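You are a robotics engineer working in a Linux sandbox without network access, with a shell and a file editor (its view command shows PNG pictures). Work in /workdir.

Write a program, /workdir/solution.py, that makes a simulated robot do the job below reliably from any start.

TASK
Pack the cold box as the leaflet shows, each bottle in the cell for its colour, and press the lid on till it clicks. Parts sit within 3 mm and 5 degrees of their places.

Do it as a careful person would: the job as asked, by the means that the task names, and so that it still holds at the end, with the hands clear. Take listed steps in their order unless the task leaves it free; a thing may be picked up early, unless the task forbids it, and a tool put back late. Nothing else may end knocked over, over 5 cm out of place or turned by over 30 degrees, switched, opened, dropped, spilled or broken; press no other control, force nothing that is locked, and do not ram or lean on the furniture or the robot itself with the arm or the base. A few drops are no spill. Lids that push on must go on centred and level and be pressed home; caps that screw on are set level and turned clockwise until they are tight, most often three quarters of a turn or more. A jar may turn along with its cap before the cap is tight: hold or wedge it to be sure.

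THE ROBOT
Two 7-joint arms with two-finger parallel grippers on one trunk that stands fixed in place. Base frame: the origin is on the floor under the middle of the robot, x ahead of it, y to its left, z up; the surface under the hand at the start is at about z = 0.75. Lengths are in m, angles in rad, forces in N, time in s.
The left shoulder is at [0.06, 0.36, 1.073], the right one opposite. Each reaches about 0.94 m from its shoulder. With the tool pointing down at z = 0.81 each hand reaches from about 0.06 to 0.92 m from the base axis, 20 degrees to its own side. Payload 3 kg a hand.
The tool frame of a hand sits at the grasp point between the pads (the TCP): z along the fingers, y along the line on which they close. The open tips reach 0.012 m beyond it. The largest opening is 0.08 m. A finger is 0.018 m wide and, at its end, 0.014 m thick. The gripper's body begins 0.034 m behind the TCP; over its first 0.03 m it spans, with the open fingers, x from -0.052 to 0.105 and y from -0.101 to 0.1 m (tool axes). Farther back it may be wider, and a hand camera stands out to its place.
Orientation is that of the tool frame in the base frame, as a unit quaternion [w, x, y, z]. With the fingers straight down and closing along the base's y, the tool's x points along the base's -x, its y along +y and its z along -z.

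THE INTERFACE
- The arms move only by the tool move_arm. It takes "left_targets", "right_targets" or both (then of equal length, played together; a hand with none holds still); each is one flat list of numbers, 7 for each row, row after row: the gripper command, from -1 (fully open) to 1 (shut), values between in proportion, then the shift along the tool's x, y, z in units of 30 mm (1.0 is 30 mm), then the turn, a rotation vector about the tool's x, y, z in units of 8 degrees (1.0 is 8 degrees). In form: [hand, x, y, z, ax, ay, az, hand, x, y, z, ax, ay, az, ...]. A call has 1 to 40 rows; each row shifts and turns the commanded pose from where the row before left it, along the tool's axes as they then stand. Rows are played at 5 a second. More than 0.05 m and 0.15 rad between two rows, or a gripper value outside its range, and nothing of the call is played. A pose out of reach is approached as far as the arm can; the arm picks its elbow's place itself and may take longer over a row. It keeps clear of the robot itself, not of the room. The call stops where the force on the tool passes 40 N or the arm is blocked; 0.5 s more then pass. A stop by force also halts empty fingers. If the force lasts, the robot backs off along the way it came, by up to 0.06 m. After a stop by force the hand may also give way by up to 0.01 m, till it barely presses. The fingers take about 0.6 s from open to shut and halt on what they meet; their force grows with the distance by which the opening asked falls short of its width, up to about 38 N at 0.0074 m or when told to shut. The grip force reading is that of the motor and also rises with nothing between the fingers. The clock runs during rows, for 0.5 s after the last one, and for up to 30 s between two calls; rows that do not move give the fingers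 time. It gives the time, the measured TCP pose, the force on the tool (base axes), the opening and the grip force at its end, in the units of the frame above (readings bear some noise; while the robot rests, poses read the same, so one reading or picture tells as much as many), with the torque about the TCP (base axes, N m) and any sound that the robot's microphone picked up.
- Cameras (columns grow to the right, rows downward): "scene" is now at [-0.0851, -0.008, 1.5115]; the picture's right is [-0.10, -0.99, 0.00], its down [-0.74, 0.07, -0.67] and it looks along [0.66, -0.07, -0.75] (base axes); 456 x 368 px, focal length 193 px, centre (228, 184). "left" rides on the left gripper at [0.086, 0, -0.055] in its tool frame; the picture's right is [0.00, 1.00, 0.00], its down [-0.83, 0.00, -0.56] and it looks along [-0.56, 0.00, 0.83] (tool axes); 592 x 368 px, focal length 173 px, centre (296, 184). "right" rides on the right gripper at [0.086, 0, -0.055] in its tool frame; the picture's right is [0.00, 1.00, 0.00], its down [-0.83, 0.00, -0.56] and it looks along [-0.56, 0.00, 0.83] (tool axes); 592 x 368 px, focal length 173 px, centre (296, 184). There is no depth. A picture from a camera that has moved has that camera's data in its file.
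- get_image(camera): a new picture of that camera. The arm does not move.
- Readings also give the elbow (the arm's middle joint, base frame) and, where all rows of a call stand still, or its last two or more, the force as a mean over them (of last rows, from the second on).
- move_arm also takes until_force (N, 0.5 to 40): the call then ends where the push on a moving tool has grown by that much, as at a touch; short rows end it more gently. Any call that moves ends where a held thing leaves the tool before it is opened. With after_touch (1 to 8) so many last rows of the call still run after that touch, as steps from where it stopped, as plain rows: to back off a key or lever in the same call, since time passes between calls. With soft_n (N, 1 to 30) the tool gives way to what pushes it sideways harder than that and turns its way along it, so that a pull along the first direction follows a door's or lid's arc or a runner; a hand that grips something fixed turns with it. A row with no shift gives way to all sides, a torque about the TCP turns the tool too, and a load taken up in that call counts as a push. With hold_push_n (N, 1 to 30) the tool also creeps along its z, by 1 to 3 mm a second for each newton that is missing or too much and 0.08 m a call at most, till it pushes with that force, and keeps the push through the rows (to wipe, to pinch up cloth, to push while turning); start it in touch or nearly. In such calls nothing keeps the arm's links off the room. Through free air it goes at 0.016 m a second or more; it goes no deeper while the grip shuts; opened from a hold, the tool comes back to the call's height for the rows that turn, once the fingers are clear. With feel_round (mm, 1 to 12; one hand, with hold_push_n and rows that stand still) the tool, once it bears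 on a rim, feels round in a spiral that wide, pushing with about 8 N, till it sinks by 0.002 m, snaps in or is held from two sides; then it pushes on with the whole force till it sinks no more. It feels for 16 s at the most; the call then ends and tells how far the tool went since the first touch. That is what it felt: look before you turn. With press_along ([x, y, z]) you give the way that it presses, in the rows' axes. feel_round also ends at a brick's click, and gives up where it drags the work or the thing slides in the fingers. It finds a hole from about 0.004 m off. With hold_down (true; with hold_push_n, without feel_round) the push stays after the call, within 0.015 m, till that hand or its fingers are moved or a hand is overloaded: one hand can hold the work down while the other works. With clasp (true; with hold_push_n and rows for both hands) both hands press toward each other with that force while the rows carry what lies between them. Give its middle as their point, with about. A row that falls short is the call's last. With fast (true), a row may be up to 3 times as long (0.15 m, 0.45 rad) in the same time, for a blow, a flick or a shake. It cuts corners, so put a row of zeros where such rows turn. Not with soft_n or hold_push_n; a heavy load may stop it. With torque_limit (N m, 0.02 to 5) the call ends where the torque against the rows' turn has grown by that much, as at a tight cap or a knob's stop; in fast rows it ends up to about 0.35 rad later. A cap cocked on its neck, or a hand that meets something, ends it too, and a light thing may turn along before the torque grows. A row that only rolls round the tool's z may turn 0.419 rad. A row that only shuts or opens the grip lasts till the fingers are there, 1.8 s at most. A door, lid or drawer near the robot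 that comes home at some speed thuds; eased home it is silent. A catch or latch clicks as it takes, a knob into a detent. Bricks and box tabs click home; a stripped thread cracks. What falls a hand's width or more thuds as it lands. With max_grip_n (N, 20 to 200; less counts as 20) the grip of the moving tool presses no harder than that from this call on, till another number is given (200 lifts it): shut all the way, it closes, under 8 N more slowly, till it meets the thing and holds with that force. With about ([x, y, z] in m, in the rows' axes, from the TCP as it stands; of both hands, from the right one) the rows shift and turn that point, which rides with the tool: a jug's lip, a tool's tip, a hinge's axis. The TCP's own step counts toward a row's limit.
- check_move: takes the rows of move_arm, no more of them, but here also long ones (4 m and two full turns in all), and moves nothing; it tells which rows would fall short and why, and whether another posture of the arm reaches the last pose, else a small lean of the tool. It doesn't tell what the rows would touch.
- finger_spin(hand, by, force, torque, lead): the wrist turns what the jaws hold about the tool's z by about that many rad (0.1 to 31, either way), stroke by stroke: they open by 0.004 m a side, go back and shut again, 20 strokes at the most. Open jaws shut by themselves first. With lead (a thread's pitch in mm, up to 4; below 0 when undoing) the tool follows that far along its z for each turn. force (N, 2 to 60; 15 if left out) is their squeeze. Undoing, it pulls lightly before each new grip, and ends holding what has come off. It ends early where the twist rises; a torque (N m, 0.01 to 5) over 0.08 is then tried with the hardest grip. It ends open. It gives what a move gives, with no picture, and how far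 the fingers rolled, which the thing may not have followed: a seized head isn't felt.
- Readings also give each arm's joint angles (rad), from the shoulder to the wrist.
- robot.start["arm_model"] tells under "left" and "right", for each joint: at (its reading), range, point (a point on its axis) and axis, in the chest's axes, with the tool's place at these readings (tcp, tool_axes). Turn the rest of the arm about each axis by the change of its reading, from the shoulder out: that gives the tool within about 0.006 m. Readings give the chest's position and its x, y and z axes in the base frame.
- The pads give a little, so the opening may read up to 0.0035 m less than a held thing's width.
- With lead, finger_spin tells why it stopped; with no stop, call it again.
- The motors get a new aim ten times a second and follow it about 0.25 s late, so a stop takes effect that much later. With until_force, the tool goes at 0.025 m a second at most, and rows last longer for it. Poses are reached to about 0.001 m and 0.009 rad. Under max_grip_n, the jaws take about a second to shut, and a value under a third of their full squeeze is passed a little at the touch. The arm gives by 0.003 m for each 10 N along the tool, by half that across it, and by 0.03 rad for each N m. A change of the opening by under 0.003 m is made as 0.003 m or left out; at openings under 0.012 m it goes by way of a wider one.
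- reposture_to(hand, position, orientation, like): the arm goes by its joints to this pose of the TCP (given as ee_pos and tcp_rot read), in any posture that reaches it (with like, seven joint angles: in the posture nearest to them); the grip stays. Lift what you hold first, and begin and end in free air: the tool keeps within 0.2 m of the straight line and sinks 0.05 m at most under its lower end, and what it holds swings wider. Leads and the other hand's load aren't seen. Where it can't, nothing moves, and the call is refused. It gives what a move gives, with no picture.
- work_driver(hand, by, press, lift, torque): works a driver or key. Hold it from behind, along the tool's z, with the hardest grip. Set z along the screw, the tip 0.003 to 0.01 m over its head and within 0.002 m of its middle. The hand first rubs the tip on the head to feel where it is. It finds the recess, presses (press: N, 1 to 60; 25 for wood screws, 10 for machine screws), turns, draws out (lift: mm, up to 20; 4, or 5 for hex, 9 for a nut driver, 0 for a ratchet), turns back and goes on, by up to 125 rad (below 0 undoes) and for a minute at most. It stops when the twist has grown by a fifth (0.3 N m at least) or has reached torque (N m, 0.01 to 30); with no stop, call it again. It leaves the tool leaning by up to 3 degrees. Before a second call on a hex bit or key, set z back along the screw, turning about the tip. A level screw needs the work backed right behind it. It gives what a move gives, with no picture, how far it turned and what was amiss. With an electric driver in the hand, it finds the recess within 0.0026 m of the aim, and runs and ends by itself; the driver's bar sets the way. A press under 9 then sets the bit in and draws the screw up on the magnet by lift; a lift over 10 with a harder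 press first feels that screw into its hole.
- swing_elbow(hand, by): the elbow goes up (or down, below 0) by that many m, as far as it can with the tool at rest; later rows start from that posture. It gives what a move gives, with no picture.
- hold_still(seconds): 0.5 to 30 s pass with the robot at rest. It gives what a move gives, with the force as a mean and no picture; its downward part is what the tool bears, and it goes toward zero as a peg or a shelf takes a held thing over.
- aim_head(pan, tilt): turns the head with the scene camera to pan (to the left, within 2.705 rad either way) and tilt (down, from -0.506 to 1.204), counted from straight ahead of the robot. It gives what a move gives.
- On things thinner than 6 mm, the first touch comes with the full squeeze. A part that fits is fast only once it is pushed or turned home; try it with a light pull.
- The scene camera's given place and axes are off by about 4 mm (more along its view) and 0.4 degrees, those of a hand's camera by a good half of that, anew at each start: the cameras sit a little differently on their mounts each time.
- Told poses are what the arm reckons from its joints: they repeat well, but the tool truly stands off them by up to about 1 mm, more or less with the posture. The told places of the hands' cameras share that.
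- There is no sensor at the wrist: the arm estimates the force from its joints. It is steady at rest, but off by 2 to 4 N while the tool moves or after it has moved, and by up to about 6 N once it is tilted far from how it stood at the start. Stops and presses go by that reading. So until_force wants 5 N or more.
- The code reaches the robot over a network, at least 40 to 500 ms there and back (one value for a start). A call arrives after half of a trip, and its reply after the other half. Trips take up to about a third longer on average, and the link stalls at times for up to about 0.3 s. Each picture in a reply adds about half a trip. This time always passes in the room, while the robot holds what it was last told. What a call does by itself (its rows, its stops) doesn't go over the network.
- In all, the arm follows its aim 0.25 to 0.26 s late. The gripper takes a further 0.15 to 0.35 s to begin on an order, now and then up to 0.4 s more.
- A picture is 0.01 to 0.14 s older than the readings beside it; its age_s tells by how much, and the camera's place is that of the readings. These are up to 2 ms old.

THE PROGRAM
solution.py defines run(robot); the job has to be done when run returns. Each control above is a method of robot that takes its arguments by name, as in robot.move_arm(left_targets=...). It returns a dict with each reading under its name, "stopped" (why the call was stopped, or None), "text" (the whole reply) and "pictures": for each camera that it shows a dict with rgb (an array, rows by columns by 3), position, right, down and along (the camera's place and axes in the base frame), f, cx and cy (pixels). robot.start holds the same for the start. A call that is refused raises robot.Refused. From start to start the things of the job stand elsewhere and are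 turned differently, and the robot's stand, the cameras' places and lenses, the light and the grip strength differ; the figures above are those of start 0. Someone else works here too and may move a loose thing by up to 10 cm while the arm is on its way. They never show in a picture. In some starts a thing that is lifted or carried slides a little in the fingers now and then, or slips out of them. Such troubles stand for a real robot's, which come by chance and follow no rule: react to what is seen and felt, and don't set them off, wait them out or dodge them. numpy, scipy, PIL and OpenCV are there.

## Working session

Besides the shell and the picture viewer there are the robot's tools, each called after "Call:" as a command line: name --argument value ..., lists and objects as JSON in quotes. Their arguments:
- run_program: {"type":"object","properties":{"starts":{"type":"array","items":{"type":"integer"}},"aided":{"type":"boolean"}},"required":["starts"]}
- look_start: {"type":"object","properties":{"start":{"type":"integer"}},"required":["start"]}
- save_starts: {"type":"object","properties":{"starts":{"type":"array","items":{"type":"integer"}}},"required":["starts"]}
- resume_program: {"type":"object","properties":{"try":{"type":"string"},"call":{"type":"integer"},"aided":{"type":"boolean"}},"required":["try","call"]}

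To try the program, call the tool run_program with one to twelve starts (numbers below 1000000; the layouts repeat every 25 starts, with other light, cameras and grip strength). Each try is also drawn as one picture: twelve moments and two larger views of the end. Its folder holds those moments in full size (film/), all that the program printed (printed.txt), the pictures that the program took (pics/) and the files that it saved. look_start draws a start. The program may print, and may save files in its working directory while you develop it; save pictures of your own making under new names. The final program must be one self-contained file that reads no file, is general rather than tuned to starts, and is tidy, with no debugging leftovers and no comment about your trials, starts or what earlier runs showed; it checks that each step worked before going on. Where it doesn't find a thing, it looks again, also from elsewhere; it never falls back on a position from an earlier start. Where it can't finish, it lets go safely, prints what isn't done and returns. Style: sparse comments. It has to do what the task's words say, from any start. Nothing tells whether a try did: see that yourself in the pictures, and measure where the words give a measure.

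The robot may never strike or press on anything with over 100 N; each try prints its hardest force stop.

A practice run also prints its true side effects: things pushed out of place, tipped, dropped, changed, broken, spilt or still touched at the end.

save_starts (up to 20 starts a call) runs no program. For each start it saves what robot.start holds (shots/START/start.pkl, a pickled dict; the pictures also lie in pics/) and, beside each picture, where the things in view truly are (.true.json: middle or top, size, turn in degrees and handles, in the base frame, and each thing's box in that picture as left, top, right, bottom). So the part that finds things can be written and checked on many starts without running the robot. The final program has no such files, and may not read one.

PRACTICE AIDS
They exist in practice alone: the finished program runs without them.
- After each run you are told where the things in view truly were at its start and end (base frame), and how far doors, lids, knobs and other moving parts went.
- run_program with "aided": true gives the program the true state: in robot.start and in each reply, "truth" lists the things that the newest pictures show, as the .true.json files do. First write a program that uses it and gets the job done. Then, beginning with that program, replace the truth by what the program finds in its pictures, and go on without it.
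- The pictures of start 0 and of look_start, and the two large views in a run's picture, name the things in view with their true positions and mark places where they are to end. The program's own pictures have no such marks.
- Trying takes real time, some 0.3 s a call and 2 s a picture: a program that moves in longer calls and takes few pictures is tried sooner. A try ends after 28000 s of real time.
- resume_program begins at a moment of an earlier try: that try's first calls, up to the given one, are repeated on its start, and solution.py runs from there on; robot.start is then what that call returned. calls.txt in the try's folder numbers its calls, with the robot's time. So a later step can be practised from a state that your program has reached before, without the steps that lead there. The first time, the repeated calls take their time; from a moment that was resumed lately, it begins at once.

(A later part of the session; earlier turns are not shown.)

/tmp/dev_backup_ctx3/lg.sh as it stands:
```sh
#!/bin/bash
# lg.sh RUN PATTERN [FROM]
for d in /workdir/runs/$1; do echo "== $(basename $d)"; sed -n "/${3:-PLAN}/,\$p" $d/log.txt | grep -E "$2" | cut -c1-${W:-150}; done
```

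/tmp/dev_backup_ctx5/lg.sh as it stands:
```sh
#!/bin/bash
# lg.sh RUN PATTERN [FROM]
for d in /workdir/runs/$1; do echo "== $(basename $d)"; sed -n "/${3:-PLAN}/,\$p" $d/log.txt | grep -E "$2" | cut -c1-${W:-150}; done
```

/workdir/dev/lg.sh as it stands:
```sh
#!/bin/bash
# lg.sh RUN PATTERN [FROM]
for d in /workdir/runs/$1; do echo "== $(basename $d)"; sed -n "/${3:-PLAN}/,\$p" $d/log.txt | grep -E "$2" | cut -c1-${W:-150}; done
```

Call:
run_program --starts '[100,101,103,104,105,108,109,110,113,114]'

```text
start 100: the program ran to its end; ended at 792 s after 369 calls; force stops 0; side effects: none; picture: runs/048_start100/film.png
truly, at the start (base frame, m): long divider middle [0.672, 0.148, 0.787], turned -135.0 degrees; short divider middle [0.679, 0.233, 0.787], turned -135.0 degrees; short divider middle [0.587, 0.142, 0.787], turned -135.0 degrees; ice pack middle [0.469, -0.023, 0.802], turned -135.0 degrees; ice pack middle [0.412, -0.08, 0.802], turned -135.0 degrees; pink yoghurt bottle middle [0.531, -0.285, 0.805], turned 46.0 degrees; yellow yoghurt bottle middle [0.392, -0.272, 0.771], turned -47.0 degrees; green yoghurt bottle middle [0.621, -0.109, 0.805], turned -3.0 degrees; yellow yoghurt bottle middle [0.62, -0.269, 0.796], turned -132.0 degrees; green yoghurt bottle middle [0.417, -0.336, 0.796], turned 30.0 degrees; pink yoghurt bottle middle [0.518, -0.129, 0.805], turned -135.0 degrees; temperature logger middle [0.54, 0.033, 0.803], turned -135.0 degrees; cold box lid middle [0.953, 0.33, 0.795], turned 4.0 degrees; cold box leaflet middle [0.659, -0.373, 0.883], turned -135.0 degrees; packing board middle [0.695, 0.083, 0.767], turned -135.0 degrees; cold box middle [0.739, 0.039, 0.801], turned -135.0 degrees
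truly, at the end (base frame, m): cold box lid middle [0.74, 0.039, 0.869], turned 45.0 degrees; cold box leaflet middle [0.659, -0.373, 0.883], turned -135.0 degrees
Trying again: the left hand did not get through (stopped in row 4 (left hand): the held thing left the tool; the commanded pose is now the measured one).
Trying again: the yellow bottle did not come up.
The box is packed and shut.

start 101: the program ran to its end; ended at 588 s after 281 calls; force stops 0; side effects: none; picture: runs/048_start101/film.png
truly, at the start (base frame, m): long divider middle [0.421, 0.48, 0.787], turned -90.0 degrees; short divider middle [0.365, 0.545, 0.787], turned -90.0 degrees; short divider middle [0.365, 0.415, 0.787], turned -90.0 degrees; ice pack middle [0.398, 0.215, 0.802], turned -90.0 degrees; ice pack middle [0.398, 0.135, 0.802], turned -90.0 degrees; pink yoghurt bottle middle [0.603, 0.009, 0.796], turned -171.0 degrees; yellow yoghurt bottle middle [0.569, 0.172, 0.805], turned 2.0 degrees; green yoghurt bottle middle [0.493, 0.198, 0.805], turned -84.0 degrees; yellow yoghurt bottle middle [0.586, 0.25, 0.805], turned -90.0 degrees; green yoghurt bottle middle [0.586, 0.1, 0.805], turned -90.0 degrees; pink yoghurt bottle middle [0.419, 0.062, 0.805], turned 99.0 degrees; temperature logger middle [0.408, 0.305, 0.803], turned -90.0 degrees; cold box lid middle [0.468, 0.782, 0.795], turned 94.0 degrees; packing board middle [0.483, 0.45, 0.767], turned -90.0 degrees; cold box middle [0.545, 0.45, 0.801], turned -90.0 degrees; cold box leaflet middle [0.78, 0.102, 0.883], turned -90.0 degrees
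truly, at the end (base frame, m): cold box lid middle [0.546, 0.451, 0.869], turned 90.0 degrees; cold box middle [0.546, 0.451, 0.801], turned -90.0 degrees; packing board middle [0.483, 0.45, 0.767], turned -90.0 degrees
The box is packed and shut.

start 103: the program ran to its end; ended at 612 s after 305 calls; force stops 0; side effects: none; picture: runs/048_start103/film.png
truly, at the start (base frame, m): long divider middle [0.672, 0.148, 0.787], turned -135.0 degrees; short divider middle [0.679, 0.233, 0.787], turned -135.0 degrees; short divider middle [0.587, 0.141, 0.787], turned -135.0 degrees; ice pack middle [0.469, -0.023, 0.802], turned -135.0 degrees; ice pack middle [0.412, -0.08, 0.802], turned -135.0 degrees; pink yoghurt bottle middle [0.638, -0.248, 0.795], turned -43.0 degrees; yellow yoghurt bottle middle [0.408, -0.178, 0.805], turned -59.0 degrees; green yoghurt bottle middle [0.571, -0.076, 0.805], turned -135.0 degrees; yellow yoghurt bottle middle [0.636, -0.142, 0.805], turned -9.0 degrees; green yoghurt bottle middle [0.432, -0.332, 0.796], turned 59.0 degrees; pink yoghurt bottle middle [0.348, -0.116, 0.805], turned -117.0 degrees; temperature logger middle [0.54, 0.033, 0.803], turned -135.0 degrees; cold box lid middle [0.937, 0.337, 0.795], turned 32.0 degrees; cold box leaflet middle [0.659, -0.373, 0.883], turned -135.0 degrees; packing board middle [0.695, 0.083, 0.767], turned -135.0 degrees; cold box middle [0.739, 0.039, 0.801], turned -135.0 degrees
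truly, at the end (base frame, m): cold box lid middle [0.74, 0.039, 0.869], turned 45.0 degrees; cold box leaflet middle [0.659, -0.373, 0.883], turned -135.0 degrees
The box is packed and shut.

start 104: the program ran to its end; ended at 877 s after 382 calls; force stops 0; side effects: none; picture: runs/048_start104/film.png
truly, at the start (base frame, m): long divider middle [0.371, 0.53, 0.787], turned -90.0 degrees; short divider middle [0.315, 0.595, 0.787], turned -90.0 degrees; short divider middle [0.315, 0.465, 0.787], turned -90.0 degrees; ice pack middle [0.348, 0.265, 0.802], turned -90.0 degrees; ice pack middle [0.348, 0.185, 0.802], turned -90.0 degrees; pink yoghurt bottle middle [0.569, 0.236, 0.805], turned 55.0 degrees; yellow yoghurt bottle middle [0.455, 0.043, 0.771], turned 178.0 degrees; green yoghurt bottle middle [0.397, 0.047, 0.771], turned 2.0 degrees; yellow yoghurt bottle middle [0.536, 0.3, 0.805], turned -90.0 degrees; green yoghurt bottle middle [0.544, 0.042, 0.771], turned -1.0 degrees; pink yoghurt bottle middle [0.289, 0.125, 0.805], turned 95.0 degrees; temperature logger middle [0.358, 0.355, 0.803], turned -90.0 degrees; cold box lid middle [0.447, 0.816, 0.795], turned 171.0 degrees; cold box middle [0.495, 0.5, 0.801], turned -90.0 degrees; packing board middle [0.433, 0.5, 0.767], turned -90.0 degrees; cold box leaflet middle [0.73, 0.152, 0.883], turned -90.0 degrees
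truly, at the end (base frame, m): long divider middle [0.495, 0.499, 0.803], turned -90.0 degrees; short divider middle [0.495, 0.474, 0.803], turned 180.0 degrees; ice pack middle [0.495, 0.393, 0.818], turned -90.0 degrees; ice pack middle [0.495, 0.607, 0.818], turned -90.0 degrees; pink yoghurt bottle middle [0.523, 0.55, 0.821], turned 100.0 degrees; yellow yoghurt bottle middle [0.455, 0.043, 0.771], turned 178.0 degrees; green yoghurt bottle middle [0.397, 0.047, 0.771], turned 2.0 degrees; yellow yoghurt bottle middle [0.523, 0.5, 0.821], turned -45.0 degrees; green yoghurt bottle middle [0.616, 0.182, 0.771], turned -11.0 degrees; pink yoghurt bottle middle [0.289, 0.125, 0.805], turned 95.0 degrees; cold box lid middle [0.447, 0.816, 0.795], turned 171.0 degrees; cold box middle [0.495, 0.499, 0.801], turned -90.0 degrees; packing board middle [0.433, 0.5, 0.767], turned -90.0 degrees; woven sack middle [0.791, 0.605, 1.122]
Trying again: no room for the fingers at the green bottle.
Trying again: the left hand did not get through (stopped in row 22 (left hand): the held thing left the tool; the commanded pose is now the measured one).
Trying again: no room for the fingers at the green bottle.
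Trying again: no room for the fingers at the green bottle.
Trying again: no room for the fingers at the green bottle.
Trying again: no room for the fingers at the green bottle.
Trying again: no room for the fingers at the green bottle.
Trying again: no room for the fingers at the green bottle.
Trying again: no room for the fingers at the green bottle.
Stopped: no room for the fingers at the green bottle. Not done: green bottle, yellow bottle, green bottle, pink bottle, lid.

start 105: the program ran to its end; ended at 686 s after 315 calls; force stops 0; side effects: none; picture: runs/048_start105/film.png
truly, at the start (base frame, m): long divider middle [0.672, 0.218, 0.787], turned -135.0 degrees; short divider middle [0.679, 0.304, 0.787], turned -135.0 degrees; short divider middle [0.587, 0.212, 0.787], turned -135.0 degrees; ice pack middle [0.469, 0.047, 0.802], turned -135.0 degrees; ice pack middle [0.412, -0.009, 0.802], turned -135.0 degrees; pink yoghurt bottle middle [0.573, -0.114, 0.805], turned -135.0 degrees; yellow yoghurt bottle middle [0.449, -0.148, 0.805], turned -171.0 degrees; green yoghurt bottle middle [0.491, 0.151, 0.805], turned 46.0 degrees; yellow yoghurt bottle middle [0.668, -0.153, 0.796], turned -128.0 degrees; green yoghurt bottle middle [0.495, -0.243, 0.796], turned -128.0 degrees; pink yoghurt bottle middle [0.518, -0.059, 0.805], turned -135.0 degrees; temperature logger middle [0.54, 0.104, 0.803], turned -135.0 degrees; cold box lid middle [0.96, 0.338, 0.795], turned -123.0 degrees; cold box leaflet middle [0.659, -0.303, 0.883], turned -135.0 degrees; packing board middle [0.695, 0.153, 0.767], turned -135.0 degrees; cold box middle [0.739, 0.11, 0.801], turned -135.0 degrees
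truly, at the end (base frame, m): cold box lid middle [0.739, 0.109, 0.869], turned 45.0 degrees
The box is packed and shut.

start 108: the program ran to its end; ended at 682 s after 321 calls; force stops 1, the hardest at 40 N; side effects: none; picture: runs/048_start108/film.png
truly, at the start (base frame, m): long divider middle [0.672, 0.148, 0.787], turned -135.0 degrees; short divider middle [0.679, 0.233, 0.787], turned -135.0 degrees; short divider middle [0.587, 0.141, 0.787], turned -135.0 degrees; ice pack middle [0.469, -0.023, 0.802], turned -135.0 degrees; ice pack middle [0.412, -0.08, 0.802], turned -135.0 degrees; pink yoghurt bottle middle [0.524, -0.261, 0.805], turned 16.0 degrees; yellow yoghurt bottle middle [0.369, -0.252, 0.771], turned -46.0 degrees; green yoghurt bottle middle [0.495, -0.123, 0.805], turned 65.0 degrees; yellow yoghurt bottle middle [0.686, -0.197, 0.794], turned -31.0 degrees; green yoghurt bottle middle [0.46, -0.306, 0.796], turned -145.0 degrees; pink yoghurt bottle middle [0.552, -0.19, 0.805], turned 151.0 degrees; temperature logger middle [0.54, 0.033, 0.803], turned -135.0 degrees; cold box lid middle [0.904, 0.325, 0.795], turned 4.0 degrees; cold box leaflet middle [0.659, -0.374, 0.883], turned -135.0 degrees; cold box middle [0.739, 0.039, 0.801], turned -135.0 degrees; packing board middle [0.695, 0.083, 0.767], turned -135.0 degrees
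truly, at the end (base frame, m): cold box lid middle [0.74, 0.039, 0.869], turned 45.0 degrees; cold box leaflet middle [0.66, -0.374, 0.883], turned -135.0 degrees
The box is packed and shut.

start 109: the program ran to its end; ended at 656 s after 347 calls; force stops 0; side effects: none; picture: runs/048_start109/film.png
truly, at the start (base frame, m): long divider middle [0.672, 0.148, 0.787], turned -135.0 degrees; short divider middle [0.679, 0.233, 0.787], turned -135.0 degrees; short divider middle [0.587, 0.142, 0.787], turned -135.0 degrees; ice pack middle [0.469, -0.023, 0.802], turned -135.0 degrees; ice pack middle [0.412, -0.08, 0.802], turned -135.0 degrees; pink yoghurt bottle middle [0.573, -0.184, 0.805], turned -135.0 degrees; yellow yoghurt bottle middle [0.357, -0.24, 0.771], turned -46.0 degrees; green yoghurt bottle middle [0.359, -0.126, 0.805], turned 82.0 degrees; yellow yoghurt bottle middle [0.627, -0.131, 0.805], turned -135.0 degrees; green yoghurt bottle middle [0.481, -0.305, 0.796], turned -81.0 degrees; pink yoghurt bottle middle [0.535, -0.102, 0.805], turned -34.0 degrees; temperature logger middle [0.54, 0.033, 0.803], turned -135.0 degrees; cold box lid middle [0.892, 0.325, 0.795], turned -160.0 degrees; cold box leaflet middle [0.659, -0.373, 0.883], turned -135.0 degrees; packing board middle [0.695, 0.083, 0.767], turned -135.0 degrees; cold box middle [0.739, 0.039, 0.801], turned -135.0 degrees
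truly, at the end (base frame, m): cold box lid middle [0.739, 0.039, 0.869], turned -135.0 degrees; cold box leaflet middle [0.659, -0.373, 0.883], turned -135.0 degrees
Trying again: the long divider stands 44 mm too high.
Trying again: the long divider stands 45 mm too high.
The box is packed and shut.

start 110: the program ran to its end; ended at 680 s after 334 calls; force stops 0; side effects: none; picture: runs/048_start110/film.png
truly, at the start (base frame, m): long divider middle [0.521, 0.18, 0.787], turned -90.0 degrees; short divider middle [0.465, 0.245, 0.787], turned -90.0 degrees; short divider middle [0.465, 0.115, 0.787], turned -90.0 degrees; ice pack middle [0.498, -0.085, 0.802], turned -90.0 degrees; ice pack middle [0.498, -0.165, 0.802], turned -90.0 degrees; pink yoghurt bottle middle [0.686, -0.125, 0.805], turned -90.0 degrees; yellow yoghurt bottle middle [0.455, -0.319, 0.771], turned -179.0 degrees; green yoghurt bottle middle [0.608, -0.05, 0.805], turned -90.0 degrees; yellow yoghurt bottle middle [0.686, -0.05, 0.805], turned -90.0 degrees; green yoghurt bottle middle [0.701, -0.33, 0.796], turned 42.0 degrees; pink yoghurt bottle middle [0.661, -0.209, 0.805], turned -179.0 degrees; temperature logger middle [0.508, 0.005, 0.803], turned -90.0 degrees; cold box lid middle [0.639, 0.458, 0.795], turned 104.0 degrees; woven sack middle [0.942, 0.255, 1.122]; cold box middle [0.645, 0.15, 0.801], turned -90.0 degrees; cold box leaflet middle [0.861, -0.201, 0.883], turned -89.0 degrees
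truly, at the end (base frame, m): cold box lid middle [0.646, 0.15, 0.869], turned 90.0 degrees
Trying again: no room for the fingers at the yellow bottle.
Trying again: the right hand did not get through (stopped in row 7 (right hand): the held thing left the tool; the commanded pose is now the measured one).
The box is packed and shut.

start 113: the program ran to its end; ended at 706 s after 326 calls; force stops 0; side effects: none; picture: runs/048_start113/film.png
truly, at the start (base frame, m): long divider middle [0.708, 0.042, 0.787], turned -135.0 degrees; short divider middle [0.714, 0.127, 0.787], turned -135.0 degrees; short divider middle [0.622, 0.035, 0.787], turned -135.0 degrees; ice pack middle [0.504, -0.129, 0.802], turned -135.0 degrees; ice pack middle [0.448, -0.186, 0.802], turned -135.0 degrees; pink yoghurt bottle middle [0.609, -0.291, 0.805], turned -135.0 degrees; yellow yoghurt bottle middle [0.472, -0.308, 0.805], turned 32.0 degrees; green yoghurt bottle middle [0.602, -0.147, 0.805], turned 59.0 degrees; yellow yoghurt bottle middle [0.694, -0.245, 0.805], turned -88.0 degrees; green yoghurt bottle middle [0.605, -0.435, 0.789], turned 19.0 degrees; pink yoghurt bottle middle [0.569, -0.223, 0.805], turned -158.0 degrees; temperature logger middle [0.575, -0.073, 0.803], turned -135.0 degrees; cold box lid middle [0.89, 0.25, 0.795], turned 44.0 degrees; cold box leaflet middle [0.709, -0.499, 0.883], turned -136.0 degrees; packing board middle [0.73, -0.023, 0.767], turned -135.0 degrees; cold box middle [0.774, -0.067, 0.801], turned -135.0 degrees
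truly, at the end (base frame, m): ice pack middle [0.699, -0.143, 0.818], turned -134.0 degrees; ice pack middle [0.849, 0.011, 0.818], turned 46.0 degrees; pink yoghurt bottle middle [0.83, -0.048, 0.821], turned 151.0 degrees; yellow yoghurt bottle middle [0.792, -0.013, 0.821], turned 63.0 degrees; green yoghurt bottle middle [0.76, -0.121, 0.821], turned 59.0 degrees; yellow yoghurt bottle middle [0.794, -0.083, 0.821], turned -87.0 degrees; green yoghurt bottle middle [0.758, -0.048, 0.821], turned 121.0 degrees; pink yoghurt bottle middle [0.722, -0.084, 0.821], turned -172.0 degrees; temperature logger middle [0.695, -0.109, 0.819], turned -120.0 degrees; cold box lid middle [0.775, -0.066, 0.869], turned 46.0 degrees; cold box leaflet middle [0.709, -0.499, 0.883], turned -136.0 degrees
The box is packed and shut.

start 114: the program ran to its end; ended at 652 s after 329 calls; force stops 0; side effects: none; picture: runs/048_start114/film.png
truly, at the start (base frame, m): long divider middle [0.708, 0.042, 0.787], turned -135.0 degrees; short divider middle [0.714, 0.127, 0.787], turned -135.0 degrees; short divider middle [0.622, 0.035, 0.787], turned -135.0 degrees; ice pack middle [0.504, -0.129, 0.802], turned -135.0 degrees; ice pack middle [0.448, -0.186, 0.802], turned -135.0 degrees; pink yoghurt bottle middle [0.609, -0.291, 0.805], turned -135.0 degrees; yellow yoghurt bottle middle [0.389, -0.338, 0.771], turned -45.0 degrees; green yoghurt bottle middle [0.615, -0.17, 0.805], turned -99.0 degrees; yellow yoghurt bottle middle [0.682, -0.228, 0.805], turned -132.0 degrees; green yoghurt bottle middle [0.54, -0.37, 0.805], turned 138.0 degrees; pink yoghurt bottle middle [0.509, -0.253, 0.805], turned 126.0 degrees; temperature logger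 middle [0.575, -0.073, 0.803], turned -135.0 degrees; cold box lid middle [0.948, 0.178, 0.795], turned -12.0 degrees; packing board middle [0.73, -0.023, 0.767], turned -135.0 degrees; cold box middle [0.774, -0.067, 0.801], turned -135.0 degrees
truly, at the end (base frame, m): cold box lid middle [0.775, -0.067, 0.869], turned -135.0 degrees; cold box leaflet middle [0.724, -0.51, 0.883], turned -137.0 degrees
The box is packed and shut.
```

```bash
cd /workdir/dev; W=200 ./lg.sh '048_start104' '.' | sed -n '/green bottle/,$p' | grep -v steady | head -60
```

```text
359.7 #182 v49 PLAN green bottle left [0.0 0.0 86.5] lean 36 skew 0 drop 0 cost 2.47 from [412.4 53.0 12.5] tilt 90.5 to [51.3 25.2 15.5]
367.4 #184 v50 refit green bottle [84.1] 126 [0.6 1.8 -1.2 -3.0 34.0 -0.0] 57.5 58.3 1
367.4 #184 v50 TROUBLE no room for the fingers at the green bottle
386.1 #198 v57 bottle pink 0.787 0.851 [375.0 -204.5 46.3] 0.092
386.1 #198 v57 bottle green 0.666 0.825 [452.7 -95.8 12.4] 91.1
386.1 #198 v57 bottle green 0.624 0.86 [458.0 51.6 11.8] 90.8
386.1 #198 v57 bottle yellow 0.548 0.849 [456.7 -38.2 12.1] 91.2
386.1 #198 v57 STAGE green bottle left [0.0 0.0 86.5] lean 45 skew 0 drop 0 cost 2.04 from [412.1 53.7 12.4] tilt 90.8 to [350.0 50.0 0.0]
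407.6 #200 v58 refit green bottle [85.0] 154 [0.3 1.1 -0.9 -0.5 29.7 -0.0] 67.3 67.3 1
412.8 #203 v58 shut 29.3 24.3 [0.6 -0.1 86.3]
419.2 #205 v58 STOP stopped in row 22 (left hand): the held thing left the tool; the commanded pose is now the measured one
419.2 #205 v58 KEY heard thud
419.2 #205 v58 SOUND heard thud
419.2 #205 v58 TROUBLE the left hand did not get through (stopped in row 22 (left hand): the held thing left the tool; the commanded pose is now the measured one)
452.7 #225 v65 bottle pink 0.814 0.838 [375.0 -204.8 46.6] 0.382
452.7 #225 v65 bottle green 0.806 0.768 [318.4 123.3 11.1] 90.7
452.7 #225 v65 bottle green 0.661 0.867 [453.1 -96.5 12.9] 90.9
452.7 #225 v65 bottle yellow 0.573 0.829 [457.4 -38.4 11.6] 90.7
452.7 #225 v65 STAGE green bottle left [-2.4 0.0 89.7] lean 36 skew 0 drop 0 cost 2.29 from [407.1 -97.1 13.6] tilt 90.9 to [350.0 -55.0 0.0]
473.3 #227 v66 refit green bottle [76.0] 126 [-1.2 2.2 0.5 -13.5 -29.2 -0.0] 42.7 44.7 1
473.3 #227 v66 TROUBLE no room for the fingers at the green bottle
488.3 #234 v69 calib 0.02 0.935 -3.9 [0.8 -0.1 -3.6 4.7 0.2 -0.2]
488.3 #234 v69 calib 0.0006 0.937 -0.386 [1.7 2.5 -5.9 4.8 1.0 -0.6]
507.8 #248 v76 bottle pink 0.849 0.811 [376.3 -205.6 45.7] 0.366
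507.8 #248 v76 bottle green 0.842 0.807 [318.5 122.8 11.6] 90.5
507.8 #248 v76 bottle green 0.677 0.866 [454.1 -96.4 12.5] 90.7
507.8 #248 v76 bottle yellow 0.637 0.816 [457.9 -38.9 12.5] 91
507.8 #248 v76 STAGE green bottle left [-2.4 0.0 89.7] lean 36 skew 0 drop 0 cost 2.32 from [408.1 -97.0 13.0] tilt 90.7 to [350.0 -55.0 0.0]
523.8 #250 v76 hop [1.7 -8.0 -6.3 25.2 -4.8 12.4 4.1] [1.3 -7.8 -6.0 25.2 -4.5 12.2 3.9] [373.5 -574.5 1129] 6.03 None
524.9 #251 v76 hop [-0.9 -7.3 -4.2 25.1 -3.2 11.9 2.7] [-0.9 -7.3 -4.1 25.1 -3.2 11.9 2.7] [373.3 -574.3 1153] 8.66 None
526.1 #252 v76 hop [-3.5 -6.4 -2.1 25.4 -1.6 11.4 1.4] [-3.5 -6.4 -2.1 25.4 -1.6 11.3 1.4] [373.6 -574.6 1129] 6.03 None
527.2 #253 v76 hop [-6.0 -5.2 0.0 25.8 -0.0 10.8 0.0] [-5.9 -5.2 -0.1 25.8 -0.0 10.8 0.0] [373.5 -574.5 1073] 0 None
527.2 #253 v76 STRAIGHTENED right [-5.9 -5.2 -0.1 25.8 -0.0 10.8 0.0]
533.2 #255 v77 refit green bottle [80.4] 124 [-1.3 2.3 -0.5 -14.3 -36.2 -0.0] 45.2 46 1
533.2 #255 v77 TROUBLE no room for the fingers at the green bottle
551.5 #262 v79 hop [-23.6 9.9 21.4 23.1 -7.2 17.2 6.9] [-23.6 9.9 21.4 23.2 -7.2 17.2 7.0] [374.6 -572.3 1107] 11.5 None
553.8 #263 v79 hop [-22.6 4.9 20.4 20.7 -5.4 19.9 5.8] [-22.2 5.3 20.2 20.6 -5.6 20.0 6.0] [374.2 -573.6 1135] 37.4 None
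555.6 #264 v79 hop [-18.8 -1.3 15.6 20.0 -5.2 20.7 4.6] [-18.7 -1.5 15.3 20.0 -5.1 20.5 4.4] [373.7 -574.2 1151] 64.1 None
558.0 #265 v79 hop [-14.4 -4.5 10.6 22.0 -4.2 16.9 3.5] [-14.0 -4.1 10.3 22.0 -4.4 17.1 3.8] [373.8 -573.5 1150] 54.7 None
559.4 #266 v79 hop [-10.9 -5.0 6.5 23.5 -2.8 14.4 2.3] [-10.5 -4.9 6.1 23.5 -2.9 14.4 2.5] [373.4 -574.1 1135] 34.9 None
560.6 #267 v79 hop [-8.3 -5.2 3.1 24.7 -1.3 12.5 1.2] [-8.2 -5.2 3.1 24.7 -1.4 12.5 1.2] [373.8 -574.2 1107] 16.5 None
562.1 #268 v79 hop [-6.0 -5.2 0.0 25.8 -0.0 10.8 0.0] [-5.9 -5.2 -0.1 25.9 -0.0 10.8 0.0] [373.5 -574.2 1073] 0 None
562.1 #268 v79 STRAIGHTENED right [-5.9 -5.2 -0.1 25.9 -0.0 10.8 0.0]
575.2 #278 v84 bottle green 0.848 0.807 [318.1 122.7 11.7] 90.5
575.2 #278 v84 bottle pink 0.848 0.806 [375.7 -205.7 45.7] 0.134
575.2 #278 v84 bottle green 0.674 0.873 [453.8 -96.6 12.3] 90.7
575.2 #278 v84 bottle yellow 0.649 0.834 [457.7 -39.1 12.3] 90.7
575.2 #278 v84 STAGE green bottle left [-2.8 0.0 89.3] lean 45 skew 0 drop 0 cost 2.77 from [407.8 -97.2 12.9] tilt 90.7 to [350.0 -55.0 0.0]
595.8 #281 v85 refit green bottle [71.5] 143 [-0.8 2.4 -0.3 -14.1 -21.4 0.0] 38.9 38.9 1
595.8 #281 v85 TROUBLE no room for the fingers at the green bottle
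620.4 #296 v92 bottle pink 0.85 0.796 [375.8 -205.9 45.5] 0.243
620.4 #296 v92 bottle green 0.845 0.796 [318.1 123.1 11.2] 90.4
620.4 #296 v92 bottle green 0.677 0.865 [453.8 -96.5 12.3] 90.9
620.4 #296 v92 bottle yellow 0.655 0.832 [457.8 -39.1 11.9] 90.8
620.4 #296 v92 STAGE green bottle left [-2.4 0.0 89.7] lean 36 skew 0 drop 0 cost 2.32 from [407.8 -97.1 13.0] tilt 90.9 to [350.0 -55.0 0.0]
647.5 #299 v93 refit green bottle [83.2] 126 [-0.4 1.8 0.5 -8.9 23.9 -0.0] 60.5 62 1
647.5 #299 v93 TROUBLE no room for the fingers at the green bottle
674.6 #314 v100 bottle pink 0.85 0.812 [376.0 -205.7 45.6] 0.423
674.6 #314 v100 bottle green 0.847 0.81 [318.1 122.5 11.8] 90.5
674.6 #314 v100 bottle green 0.677 0.87 [453.6 -96.7 12.7] 90.9
```

```bash
cd /workdir/dev; W=200 ./lg.sh '048_start109' '.' | sed -n '/PLAN long/,/PLAN short/p' | grep -v steady | head -70; cat lg.sh; cat mv.py
```

```text
 46.5 #28 v12 PLAN long divider left [0.0 0.0 52.0] lean 0 skew 180 drop 0.028 cost 0.438 from [-30.0 -124.0 0.0] tilt 0.0224 to [-1.0 0.6 16.0]
 55.7 #32 v14 refit long divider [95.4 86.9] 389 [-1.0 0.8 0.5 10.5 0.7 3.8] 212 216 1
 61.0 #35 v14 shut 2.4 33.6 [-0.1 0.3 52.3]
 64.8 #38 v15 gauge 0.902 174 [-0.0 -0.2 -0.0 -7.1 0.0 3.5] 107 far 107 [-0.0 -0.2 -0.0 -7.1 0.0 3.5] 2.4
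 65.8 #40 v16 gauge 0.901 174 [-0.0 -0.4 -0.0 -4.4 0.0 -0.6] 107 far 107 [-0.0 -0.4 -0.0 -4.4 0.0 -0.6] 2.4
 82.8 #45 v16 down [0.2 0.1 30.7] [-0.6 -1.7 5.9] False
 90.2 #50 v18 hung 0.73 167 8.22
 90.2 #50 v18 check long divider 0.73 418 [-2.7 0.5 -0.2 30.6 -16.8 -0.7] [0.4 0.3 0.5 2.0 2.4 1.2] 1
 90.2 #50 v18 TROUBLE the long divider stands 44 mm too high
 90.2 #50 v18 PLAN long divider left [0.0 0.0 52.0] lean 0 skew 0 drop 0.028 cost 0.138 from [0.5 -1.0 37.7] tilt 17 to [-1.5 0.4 16.4]
 96.4 #54 v20 refit long divider [62.2 91.4] 355 [-0.4 -0.0 -0.3 -2.1 1.4 -0.5] 155 217 1
 97.6 #56 v21 refit long divider [86.9 94.5] 433 [-0.2 -0.2 -0.1 2.4 -0.5 0.4] 256 255 1
102.9 #59 v21 shut 2.4 34.4 [-0.1 0.7 52.1]
106.3 #62 v22 gauge 0.828 173 [-0.0 -0.3 -0.0 -4.7 0.0 1.8] 94 far 94 [-0.0 -0.3 -0.0 -4.7 0.0 1.8] 2.4
107.4 #64 v23 gauge 0.891 173 [-0.0 -0.4 -0.0 -4.7 0.0 -0.7] 105 far 105 [-0.0 -0.4 -0.0 -4.7 0.0 -0.7] 2.4
124.4 #69 v23 down [-0.2 0.2 30.8] [-1.0 -0.1 6.4] False
132.1 #74 v25 hung 0.741 174 -2.63
132.1 #74 v25 check long divider 0.741 424 [-0.5 0.7 0.3 29.2 -13.9 6.4] [0.4 0.3 0.4 1.8 2.3 1.2] 1
132.1 #74 v25 TROUBLE the long divider stands 45 mm too high
132.1 #74 v25 PLAN long divider left [0.0 0.0 52.0] lean 0 skew 0 drop 0.028 cost 0.137 from [-1.7 -1.4 38.6] tilt 16.9 to [-2.0 0.2 16.3]
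138.2 #78 v27 refit long divider [62.5 94.0] 418 [0.2 -0.4 -0.5 0.2 1.3 -1.9] 195 256 1
143.6 #81 v27 shut 2.4 33.8 [-0.6 0.6 51.6]
147.1 #84 v28 gauge 0.885 170 [-0.0 -0.1 -0.0 -10.4 0.0 6.1] 99.5 far 99.5 [-0.0 -0.1 -0.0 -10.4 0.0 6.1] 2.4
148.2 #86 v29 gauge 0.899 170 [0.0 -0.4 -0.0 -4.2 0.0 -0.6] 104 far 104 [0.0 -0.4 -0.0 -4.2 0.0 -0.6] 2.4
157.4 #89 v29 down [-0.1 0.3 41.0] [2.0 -0.7 -0.1] True
158.4 #92 v31 gauge 0.886 170 [0.0 -0.5 -0.0 -1.8 0.0 -2.0] 101 far 101 [0.0 -0.5 -0.0 -1.8 0.0 -2.0] 2.4
169.2 #96 v31 down [0.2 -0.4 28.6] [0.4 -0.7 1.0] False
175.4 #101 v33 check long divider 0.967 281 [0.0 0.4 0.7 -4.5 -1.5 5.3] [0.3 0.3 0.4 6.6 2.8 1.2] 1
175.4 #101 v33 PLAN short divider left [0.0 0.0 52.0] lean 0 skew 180 drop 0.019 cost 0.334 from [-95.0 -180.0 0.0] tilt 0.0224 to [-26.5 1.0 15.7]
#!/bin/bash
# lg.sh RUN PATTERN [FROM]
for d in /workdir/runs/$1; do echo "== $(basename $d)"; sed -n "/${3:-PLAN}/,\$p" $d/log.txt | grep -E "$2" | cut -c1-${W:-150}; done
import sys,pickle,cv2,numpy as np,glob
run,s,cols=sys.argv[1],float(sys.argv[2]),int(sys.argv[3])
d=glob.glob('/workdir/runs/'+run)[0]
fs=[d+'/v%03d.pkl'%int(k) for k in sys.argv[4:]] or sorted(glob.glob(d+'/v*.pkl'))
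ims=[]
for f in fs:
    i=np.ascontiguousarray(pickle.load(open(f,'rb'))['picture']['rgb'][::-1,::-1,::-1]); i=cv2.resize(i,None,fx=s,fy=s,interpolation=cv2.INTER_CUBIC if s>1 else cv2.INTER_AREA)
    cv2.putText(i,f[-7:-4],(3,14),0,.5,(0,0,255),1); ims.append(i)
while len(ims)%cols: ims.append(ims[0]*0)
cv2.imwrite('/workdir/v/a.png',np.vstack([np.hstack(ims[i:i+cols]) for i in range(0,len(ims),cols)]))
```

```bash
cd /workdir/dev; sed -n '/^# ---.*parts/,$p' p1_geo.py | head -5; grep -n "" p1_geo.py | sed -n '175,351p' | cut -d: -f2-
```

```text
        away, toward = np.hypot(*eye[:2]) + 1e-9, np.arctan2(eye[1], eye[0])
        lines = []
        for r0, z0, r1, z1 in self.sections:
            k = (r0 + (r1 - r0) * (eye[2] - z0) / (z1 - z0)) / away
            if abs(k) < 1 and z1 - z0 > 0.005:
                for a in (toward + np.arccos(k), toward - np.arccos(k)):
                    lines.append([(r * np.cos(a), r * np.sin(a), z) for r, z in ((r0, z0), (r1, z1))])
        for r, z in self.creases:
            lines += ring(0, 0, z, r, n=24 if r > 0.01 else 12)
        return np.array(lines, float)

    def outward(self, points):
        return unit(points * (1, 1, 0))


FLOOR, RIB, SHOULDER, RIM = 0.016, 0.060, 0.074, 0.084
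TABLE, BOARD_THICK = 0.75, 0.009
HOLE = (0.086, -0.0268)
SLOT_X = 0.0247
CELL_X, CELL_Y = 0.051, 0.026
POCKET_X = 0.107
LID_BODY, LID_TOP = 0.050, 0.071


def box_shape():
    lines = outline(0.134, 0.0665, SHOULDER) + outline(0.126, 0.0585, RIM) + outline(0.118, 0.0505, RIM)
    lines += posts(0.134, 0.0665, 0.015, SHOULDER) + ring(*HOLE, RIB, 0.0066, n=12)
    solids = [block(-0.134, 0.134, -0.0665, 0.0665, 0, FLOOR)]
    for s in (1, -1):
        lines.append(((s * 0.0962, -0.0505, RIB), (s * 0.0962, 0.0505, RIB)))
        for t in (0.002, -0.002):
            lines += [((s * 0.076, t, RIB), (s * 0.076, np.sign(t) * 0.0505, RIB)),
                      ((s * 0.076, t, RIB), (s * 0.0837, t, RIB)), ((s * 0.076, t, RIB), (s * 0.076, t, FLOOR))]
        solids += [block(s * 0.118, s * 0.134, -0.0665, 0.0665, 0, SHOULDER),
                   block(s * 0.118, s * 0.126, -0.0585, 0.0585, 0, RIM),
                   block(-0.134, 0.134, s * 0.0505, s * 0.0665, 0, SHOULDER),
                   block(-0.126, 0.126, s * 0.0505, s * 0.0585, 0, RIM),
                   block(s * 0.076, s * 0.0962, -0.0505, 0.0505, 0, RIB)]
    return Shape(lines, solids, skin(-0.134, 0.134, -0.0665, 0.0665, 0, RIM, 0.02))


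def card_shape(half, slots):
    t, h = 0.0015, 0.056
    ends = [-half] + [x + d for x in slots for d in (-0.0048, 0.0048)] + [half]
    lines = posts(half, t, 0.003, h) + [((x, -t, z), (x, t, z)) for x in (-half, half) for z in (0, h)]
    for y in (-t, t):
        lines += [((a, y, h), (b, y, h)) for a, b in zip(ends[::2], ends[1::2])]
        lines += [((x + d, y, 0.030), (x + d, y, 0.052)) for x in slots for d in (-0.0018, 0.0018)]
        lines += [((s * 0.006, y, 0), (s * half, y, 0)) for s in (-1, 1)]
    return Shape(lines, [block(-half, half, -t, t, 0, h)], skin(-half, half, -t, t, 0, h, 0.015), 0.0002)


class Rounded(Shape):
    """A shape with a bar on it whose edges are rounded, so that only its silhouette is sharp."""

    def __init__(self, half, foot, rounding, lines=(), solids=(), hull=()):
        x, y, z = half
        span = (-x, x, -y, y, foot, foot + 2 * z)
        super().__init__(lines, [block(*span), *solids], [*skin(*span, 0.02), *hull],
                         np.array([[0.65 * rounding]] + [[0.0004]] * len(solids)))
        self.core, self.centre, self.rounding = np.array(half) - rounding, (0, 0, foot + z), rounding

    def edges(self, eye):
        lines, eye = list(self.lines), eye - self.centre
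        for along in range(3):
            i, j = (along + 1) % 3, (along + 2) % 3
            for signs in itertools.product((1, -1), repeat=2):
                corner = self.core[[i, j]] * signs
                d = eye[[i, j]] - corner
                spread = np.arccos(min(1, self.rounding / np.linalg.norm(d)))
                for a in np.arctan2(d[1], d[0]) + np.array([spread, -spread]):
                    normal = np.array([np.cos(a), np.sin(a)])
                    if (normal * signs >= 0).all():
                        line = np.zeros((2, 3))
                        line[:, [i, j]] = corner + self.rounding * normal
                        line[:, along] = -self.core[along], self.core[along]
                        lines.append(line + self.centre)
        return np.array(lines).reshape(-1, 2, 3)


def lid_shape():
    x, y = 0.1342, 0.0666
    span = (-x, x, -y, y, 0, LID_BODY)
    lines = outline(x, y, 0) + outline(x, y, LID_BODY) + posts(x, y, 0, LID_BODY)
    return Rounded((0.045, 0.013, 0.013), LID_BODY - 0.0042, 0.003, lines, [block(*span)], skin(*span, 0.025))


SLANT = pose((0, 0, 0.138), turn([np.radians(55), 0, 0]))


def leaflet_shape():
    x, y = 0.21, 0.162
    sheet, foot = block(-x, x, -y, y, -0.02, 0) @ inv(SLANT), block(-x, x, 0.0, 0.1, 0, 0.12)
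    return Shape(carry(SLANT, outline(x, y, 0)), [sheet, foot], carry(SLANT, skin(-x, x, -y, y, -0.02, 0, 0.1)))


# Holders on the packing board: the part that stands in it, and its place in the box frame.
HOLDERS = [('long divider', -0.030, -0.124, 0), ('short divider', -0.095, -0.180, 0),
           ('short divider', 0.035, -0.180, 0), ('ice pack', 0.235, -0.147, np.pi / 2),
           ('ice pack', 0.315, -0.147, np.pi / 2), ('logger', 0.145, -0.137, 0)]
HOLDER_SIZE = {'long divider': (0.062, 0.012, 0.015), 'short divider': (0.040, 0.012, 0.015),
               'ice pack': (0.032, 0.018, 0.016), 'logger': (0.015, 0.015, 0.025)}
BOARD_SPAN = (-0.39, 0.39, -0.21, 0.086)


def board_shape():
    solids = [block(*BOARD_SPAN, -0.02, 0), block(-0.9, 0.7, -0.235, 0.6, -0.1, -BOARD_THICK),
              block(-0.145, 0.145, -0.035, 0.035, -0.01, 0.012), block(-0.05, 0.05, -0.078, 0.078, -0.01, 0.012)]
    for name, x, y, yaw in HOLDERS:
        hx, hy, h = HOLDER_SIZE[name]
        solids.append(block(-hx, hx, -hy, hy, -0.01, h) @ inv(flat(x, y, 0, yaw)))
    return Shape([], solids, skin(-0.9, 0.7, -0.25, 0.6, -0.1, 0.025, 1.0))


def zone(*span):
    """A space to keep out of: that of the goods behind the board, or of a parked arm about its shoulder."""
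    return Shape([], [block(*span)], skin(*span, 1.0))


SHAPES = {
    'box': box_shape(), 'board': board_shape(), 'leaflet': leaflet_shape(),
    'backdrop': zone(-0.45, 0.13, 0.147, 0.5, -0.01, 0.75), 'arm': zone(-0.2, 0.5, -0.15, 0.15, -0.4, 0.5),
    'lid': lid_shape(), 'long divider': card_shape(0.0827, (-SLOT_X, SLOT_X)),
    'short divider': card_shape(0.0493, ()), 'ice pack': Rounded((0.049, 0.010, 0.043), 0, 0.005),
    'logger': Round([(0.0056, 0), (0.0056, 0.061), (0.0073, 0.064), (0.0073, 0.088)], [(0.0073, 0.0876)]),
    'bottle': Round([(0.0185, 0), (0.0212, 0.003), (0.0212, 0.060), (0.0147, 0.073), (0.0147, 0.092)],
                    [(0.0185, 0), (0.0213, 0.060), (0.0147, 0.0733), (0.0147, 0.092)]),
}
SHAPES['ice pack'].greys, SHAPES['ice pack'].fewest = 0.1, 12
SHAPES['bottle'].greys = SHAPES['logger'].greys = 0.3
SHAPES['box'].stoutness = SHAPES['long divider'].stoutness = SHAPES['short divider'].stoutness = 0
TINTS = {'ice pack': 'blue', 'logger': 'orange'}


class Thing:
    def __init__(self, kind, at, colour=None):
        self.kind, self.at, self.colour = kind, at, TINTS.get(kind, colour)
        self.shape = SHAPES[kind]
        self.name = f'{colour} {kind}' if kind == 'bottle' else kind
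        self.packed = self.restood = False

    def solids(self):
        return self.shape.solids @ inv(self.at)

    def middle(self):
        return carry(self.at, self.shape.middle)


def solid(things):
    return [t for t in things if t.kind != 'backdrop']


def gaps(points, things, radii=0.0):
    """How far each point stays from the things, up to 0.05; below zero where it enters them."""
    least = np.full(len(points), 0.05) + radii
    for thing in things:
        near = np.linalg.norm(points - thing.middle(), axis=1) < thing.shape.radius + least
        if near.any():
            planes = thing.solids()
            least[near] = np.minimum(least[near], (planes[..., :3] @ points[near].T + planes[..., 3:]).max(1).min(0))
    return least - radii


def gap(points, things, radii=0.0):
    return gaps(points, things, radii).min()


def hidden(eye, points, solids, grown):
    """Which points a solid, grown by so much, hides from the eye."""
    start = solids[..., :3] @ eye + solids[..., 3] - grown
    rate = solids[..., :3] @ (points - eye).T
    rate[np.abs(rate) < 1e-12] = 1e-12
    t = -start[..., None] / rate
    enter, leave = np.where(rate < 0, t, 0).max(1), np.where(rate > 0, t, 1).min(1)
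    return (np.maximum(enter, 0) < np.minimum(leave, 1)).any(0)
```

```bash
cd /workdir/dev; python mv.py 048_start109 1.5 2 16 17 18 20
```

```text
(no output)
```

View /workdir/v/a.png

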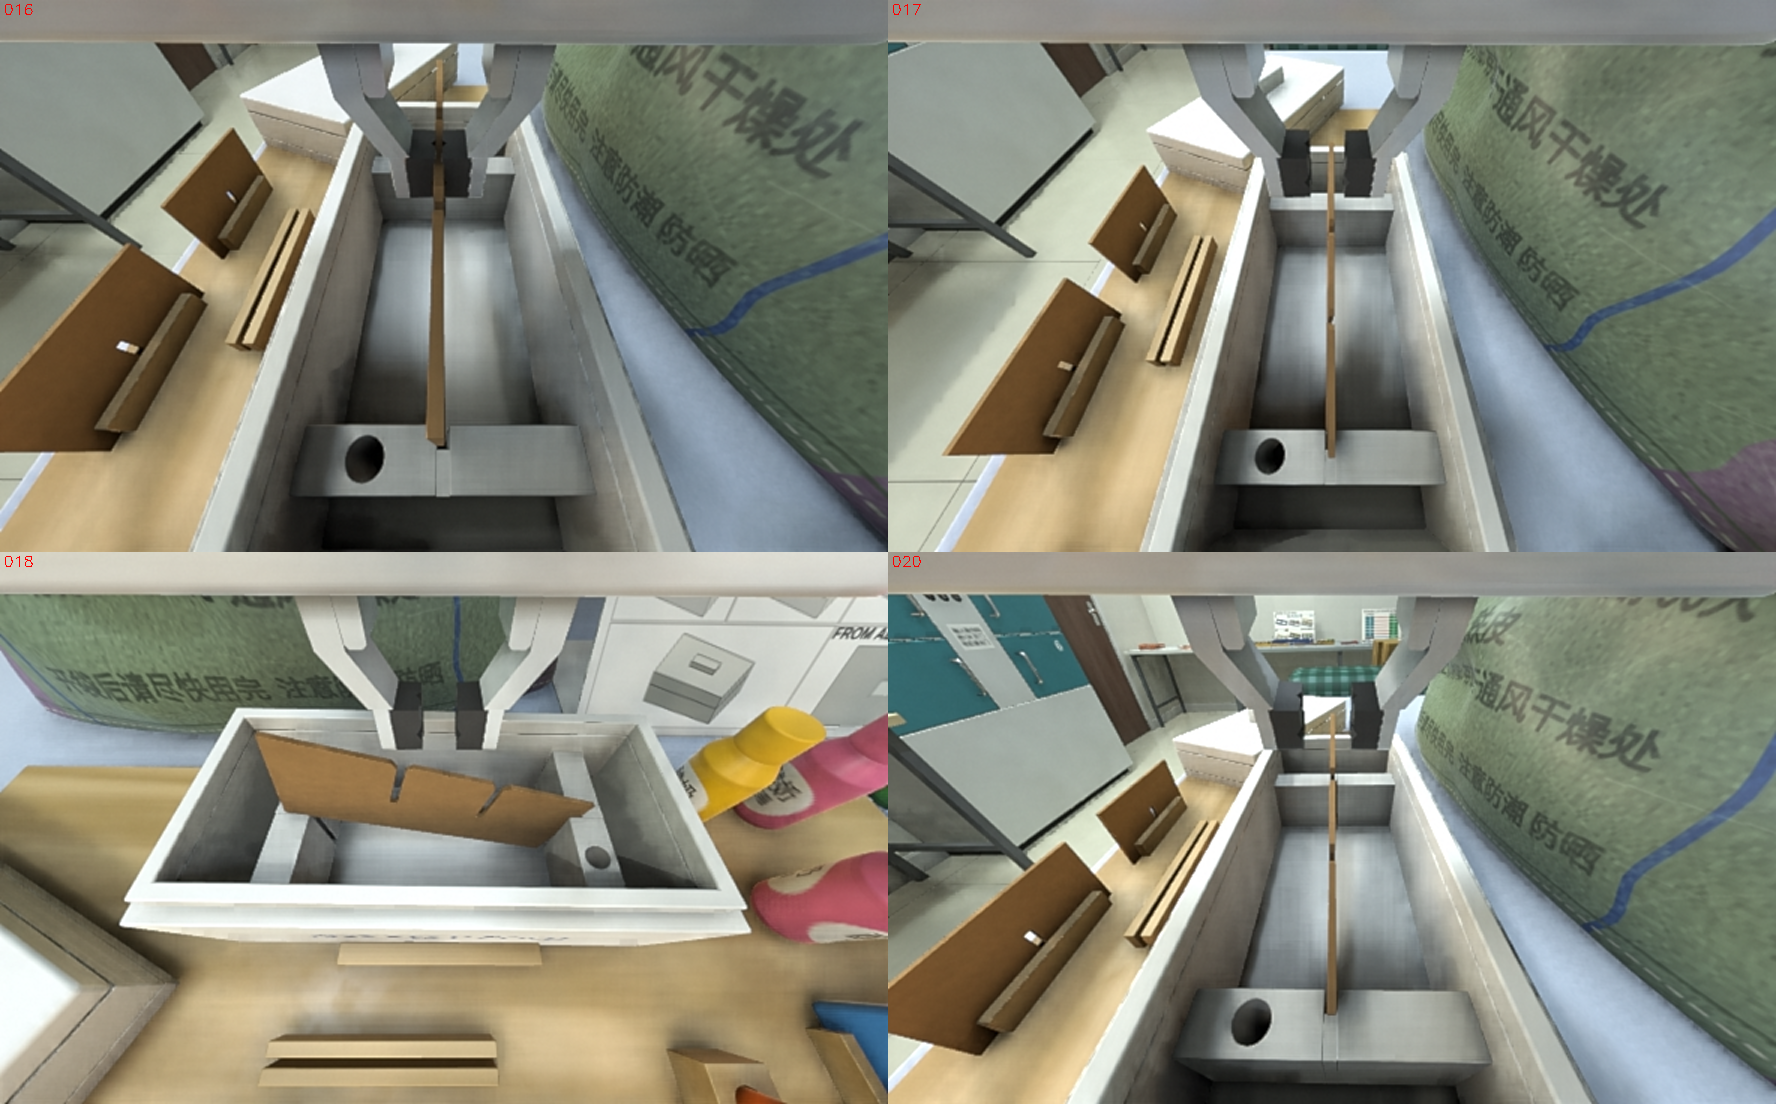

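```bash
cd /workdir/dev; cat e13.py; cat lab.py | head -70; sed -n 38,48p ../runs/048_start109/calls.txt | cut -c1-200
```

```text
def work(self):
    self.survey()
    self.pack(*STEPS[0])
    raise SystemError
Packer.work = work
"""dev: load the parts into one namespace"""
import glob,pickle,json,sys,time
for f in sorted(glob.glob('/workdir/dev/p[0-9]_*.py')): exec(compile(open(f).read(),f,'exec'))
from meas import tile
def truth(i):
    t={}
    for c in ['scene','right','left']:
        for x in json.load(open(f'/workdir/shots/{i%25}/pics/000_{c}.true.json'))['things']: t[(x['name'],tuple(x['centre']))]=x
    return list(t.values())
def true_box(i):
    T=truth(i); b=[x for x in T if x['name']=='cold box']
    if b: return flat(*b[0]['centre'][:2],.759,np.radians(b[0]['yaw']))
    b=[x for x in T if x['name']=='long divider'][0]; return flat(*b['centre'][:2],.759,np.radians(b['yaw']))@pose((.03,.124,0))
def overlay(view,things,others=(),s=3,crop=True):
    im=cv2.resize(np.clip(view.rgb[...,::-1],0,255).astype(np.uint8),None,fx=s,fy=s,interpolation=cv2.INTER_CUBIC); allp=[]
    for t in things:
        _,px,_=visible_edges(view,view.eye,t.shape,t.at,[o for o in others if o is not t and o.kind!='backdrop']); allp.append(px)
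        for a in px: cv2.circle(im,(int(a[0]*s),int(a[1]*s)),1,(0,0,255) if t.colour not in('pink','orange') else (255,255,0),-1)
    allp=np.vstack(allp) if allp else []
    if crop and len(allp):
        lo=np.maximum((allp.min(0)-12)*s,0).astype(int); hi=((allp.max(0)+12)*s).astype(int); im=im[lo[1]:hi[1],lo[0]:hi[0]]
    return im[::-1,::-1] if view.opening is not None else im

class FakeRobot:
    def __init__(s,i): s.start=pickle.load(open(f'/workdir/shots/{i}/start.pkl','rb'))
def true_things(i,T=None,B=None):
    B=true_box(i) if B is None else B; out=[Thing('box',B),Thing('board',B),Thing('backdrop',B)]
    for x in (T or truth(i)):
        n=x['name']; c=np.array(x['centre']); y=np.radians(x.get('yaw',0)); t=np.radians(x.get('tilt',0))
        if 'bottle' in n:
            R=np.eye(3)
            if t>.1:
                d=yaw_of(B)+np.pi/2
                R=turn([0,0,d])@turn([0,t,0])
            out.append(Thing('bottle',pose(c-R[:,2]*.046,R),n.split()[0]))
        elif 'lid' in n: out.append(Thing('lid',flat(c[0],c[1],c[2]-.036,y)))
        elif 'leaflet' in n: out.append(Thing('leaflet',flat(c[0],c[1],.75,yaw_of(B))))
    for n,x,y,yaw in HOLDERS: out.append(Thing(n,B@flat(x,y,0,yaw)))
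    return out

np.set_printoptions(suppress=True,linewidth=200)
def dev(*a):
    if VERB: print('   ',*[('%.3g'%v if isinstance(v,(float,np.floating)) else v.round(1) if isinstance(v,np.ndarray) else v) for v in a])
VERB=True
def load_run(run,ks=None,calibrated=False):
    d=glob.glob('/workdir/runs/'+run)[0]; cams={n:Camera(n) for n in('left','right','scene')}; V=[]
    for f in ([d+'/v%03d.pkl'%k for k in ks] if ks is not None else sorted(glob.glob(d+'/v*.pkl'))):
        p=pickle.load(open(f,'rb')); v=View(p['picture'],cams[p['name']],p['opening']); v.truth=p['truth']; V.append(v)
        v.things=[]
        for k,at,c,pk in p['things']: t=Thing(k,at,c); t.packed=pk; v.things.append(t)
        if calibrated: v.camera.mount=p['mount']; v.camera.gains=p['gains']; v.camera.known=True
    return V
def bench(run,k,cls=None):
    v=load_run(run,[k],True)[0]; b=(cls or Packer)(FakeRobot(int(run.split('start')[1])%25)); b.things=v.things
    for t in b.things:
        if t.kind in('box','board','backdrop','leaflet'): setattr(b,t.kind,t)
    a=[a for a in b.arms if a.side==v.camera.name][0]; a.aim=a.at=v.tool; a.width=v.opening
    return b,a,v
def dev_plan(tag,p,b):
    print(tag,p.thing.name,p.arm.side,(p.style[:3,3]*1e3).round(),'lean %.0f cost %.1f'%(np.degrees(np.arctan2(p.style[0,2],-p.style[2,2])),p.cost),(carry(inv(b.board.at),p.target[:3,3])*1e3).round())
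38 64.9 s get_image
39 65.8 s move_arm
40 65.9 s get_image
41 66.8 s move_arm
42 67.8 s move_arm
43 74.6 s move_arm
44 81.5 s move_arm
45 82.8 s move_arm
46 85.1 s move_arm
47 86.6 s move_arm
48 86.7 s get_image
```

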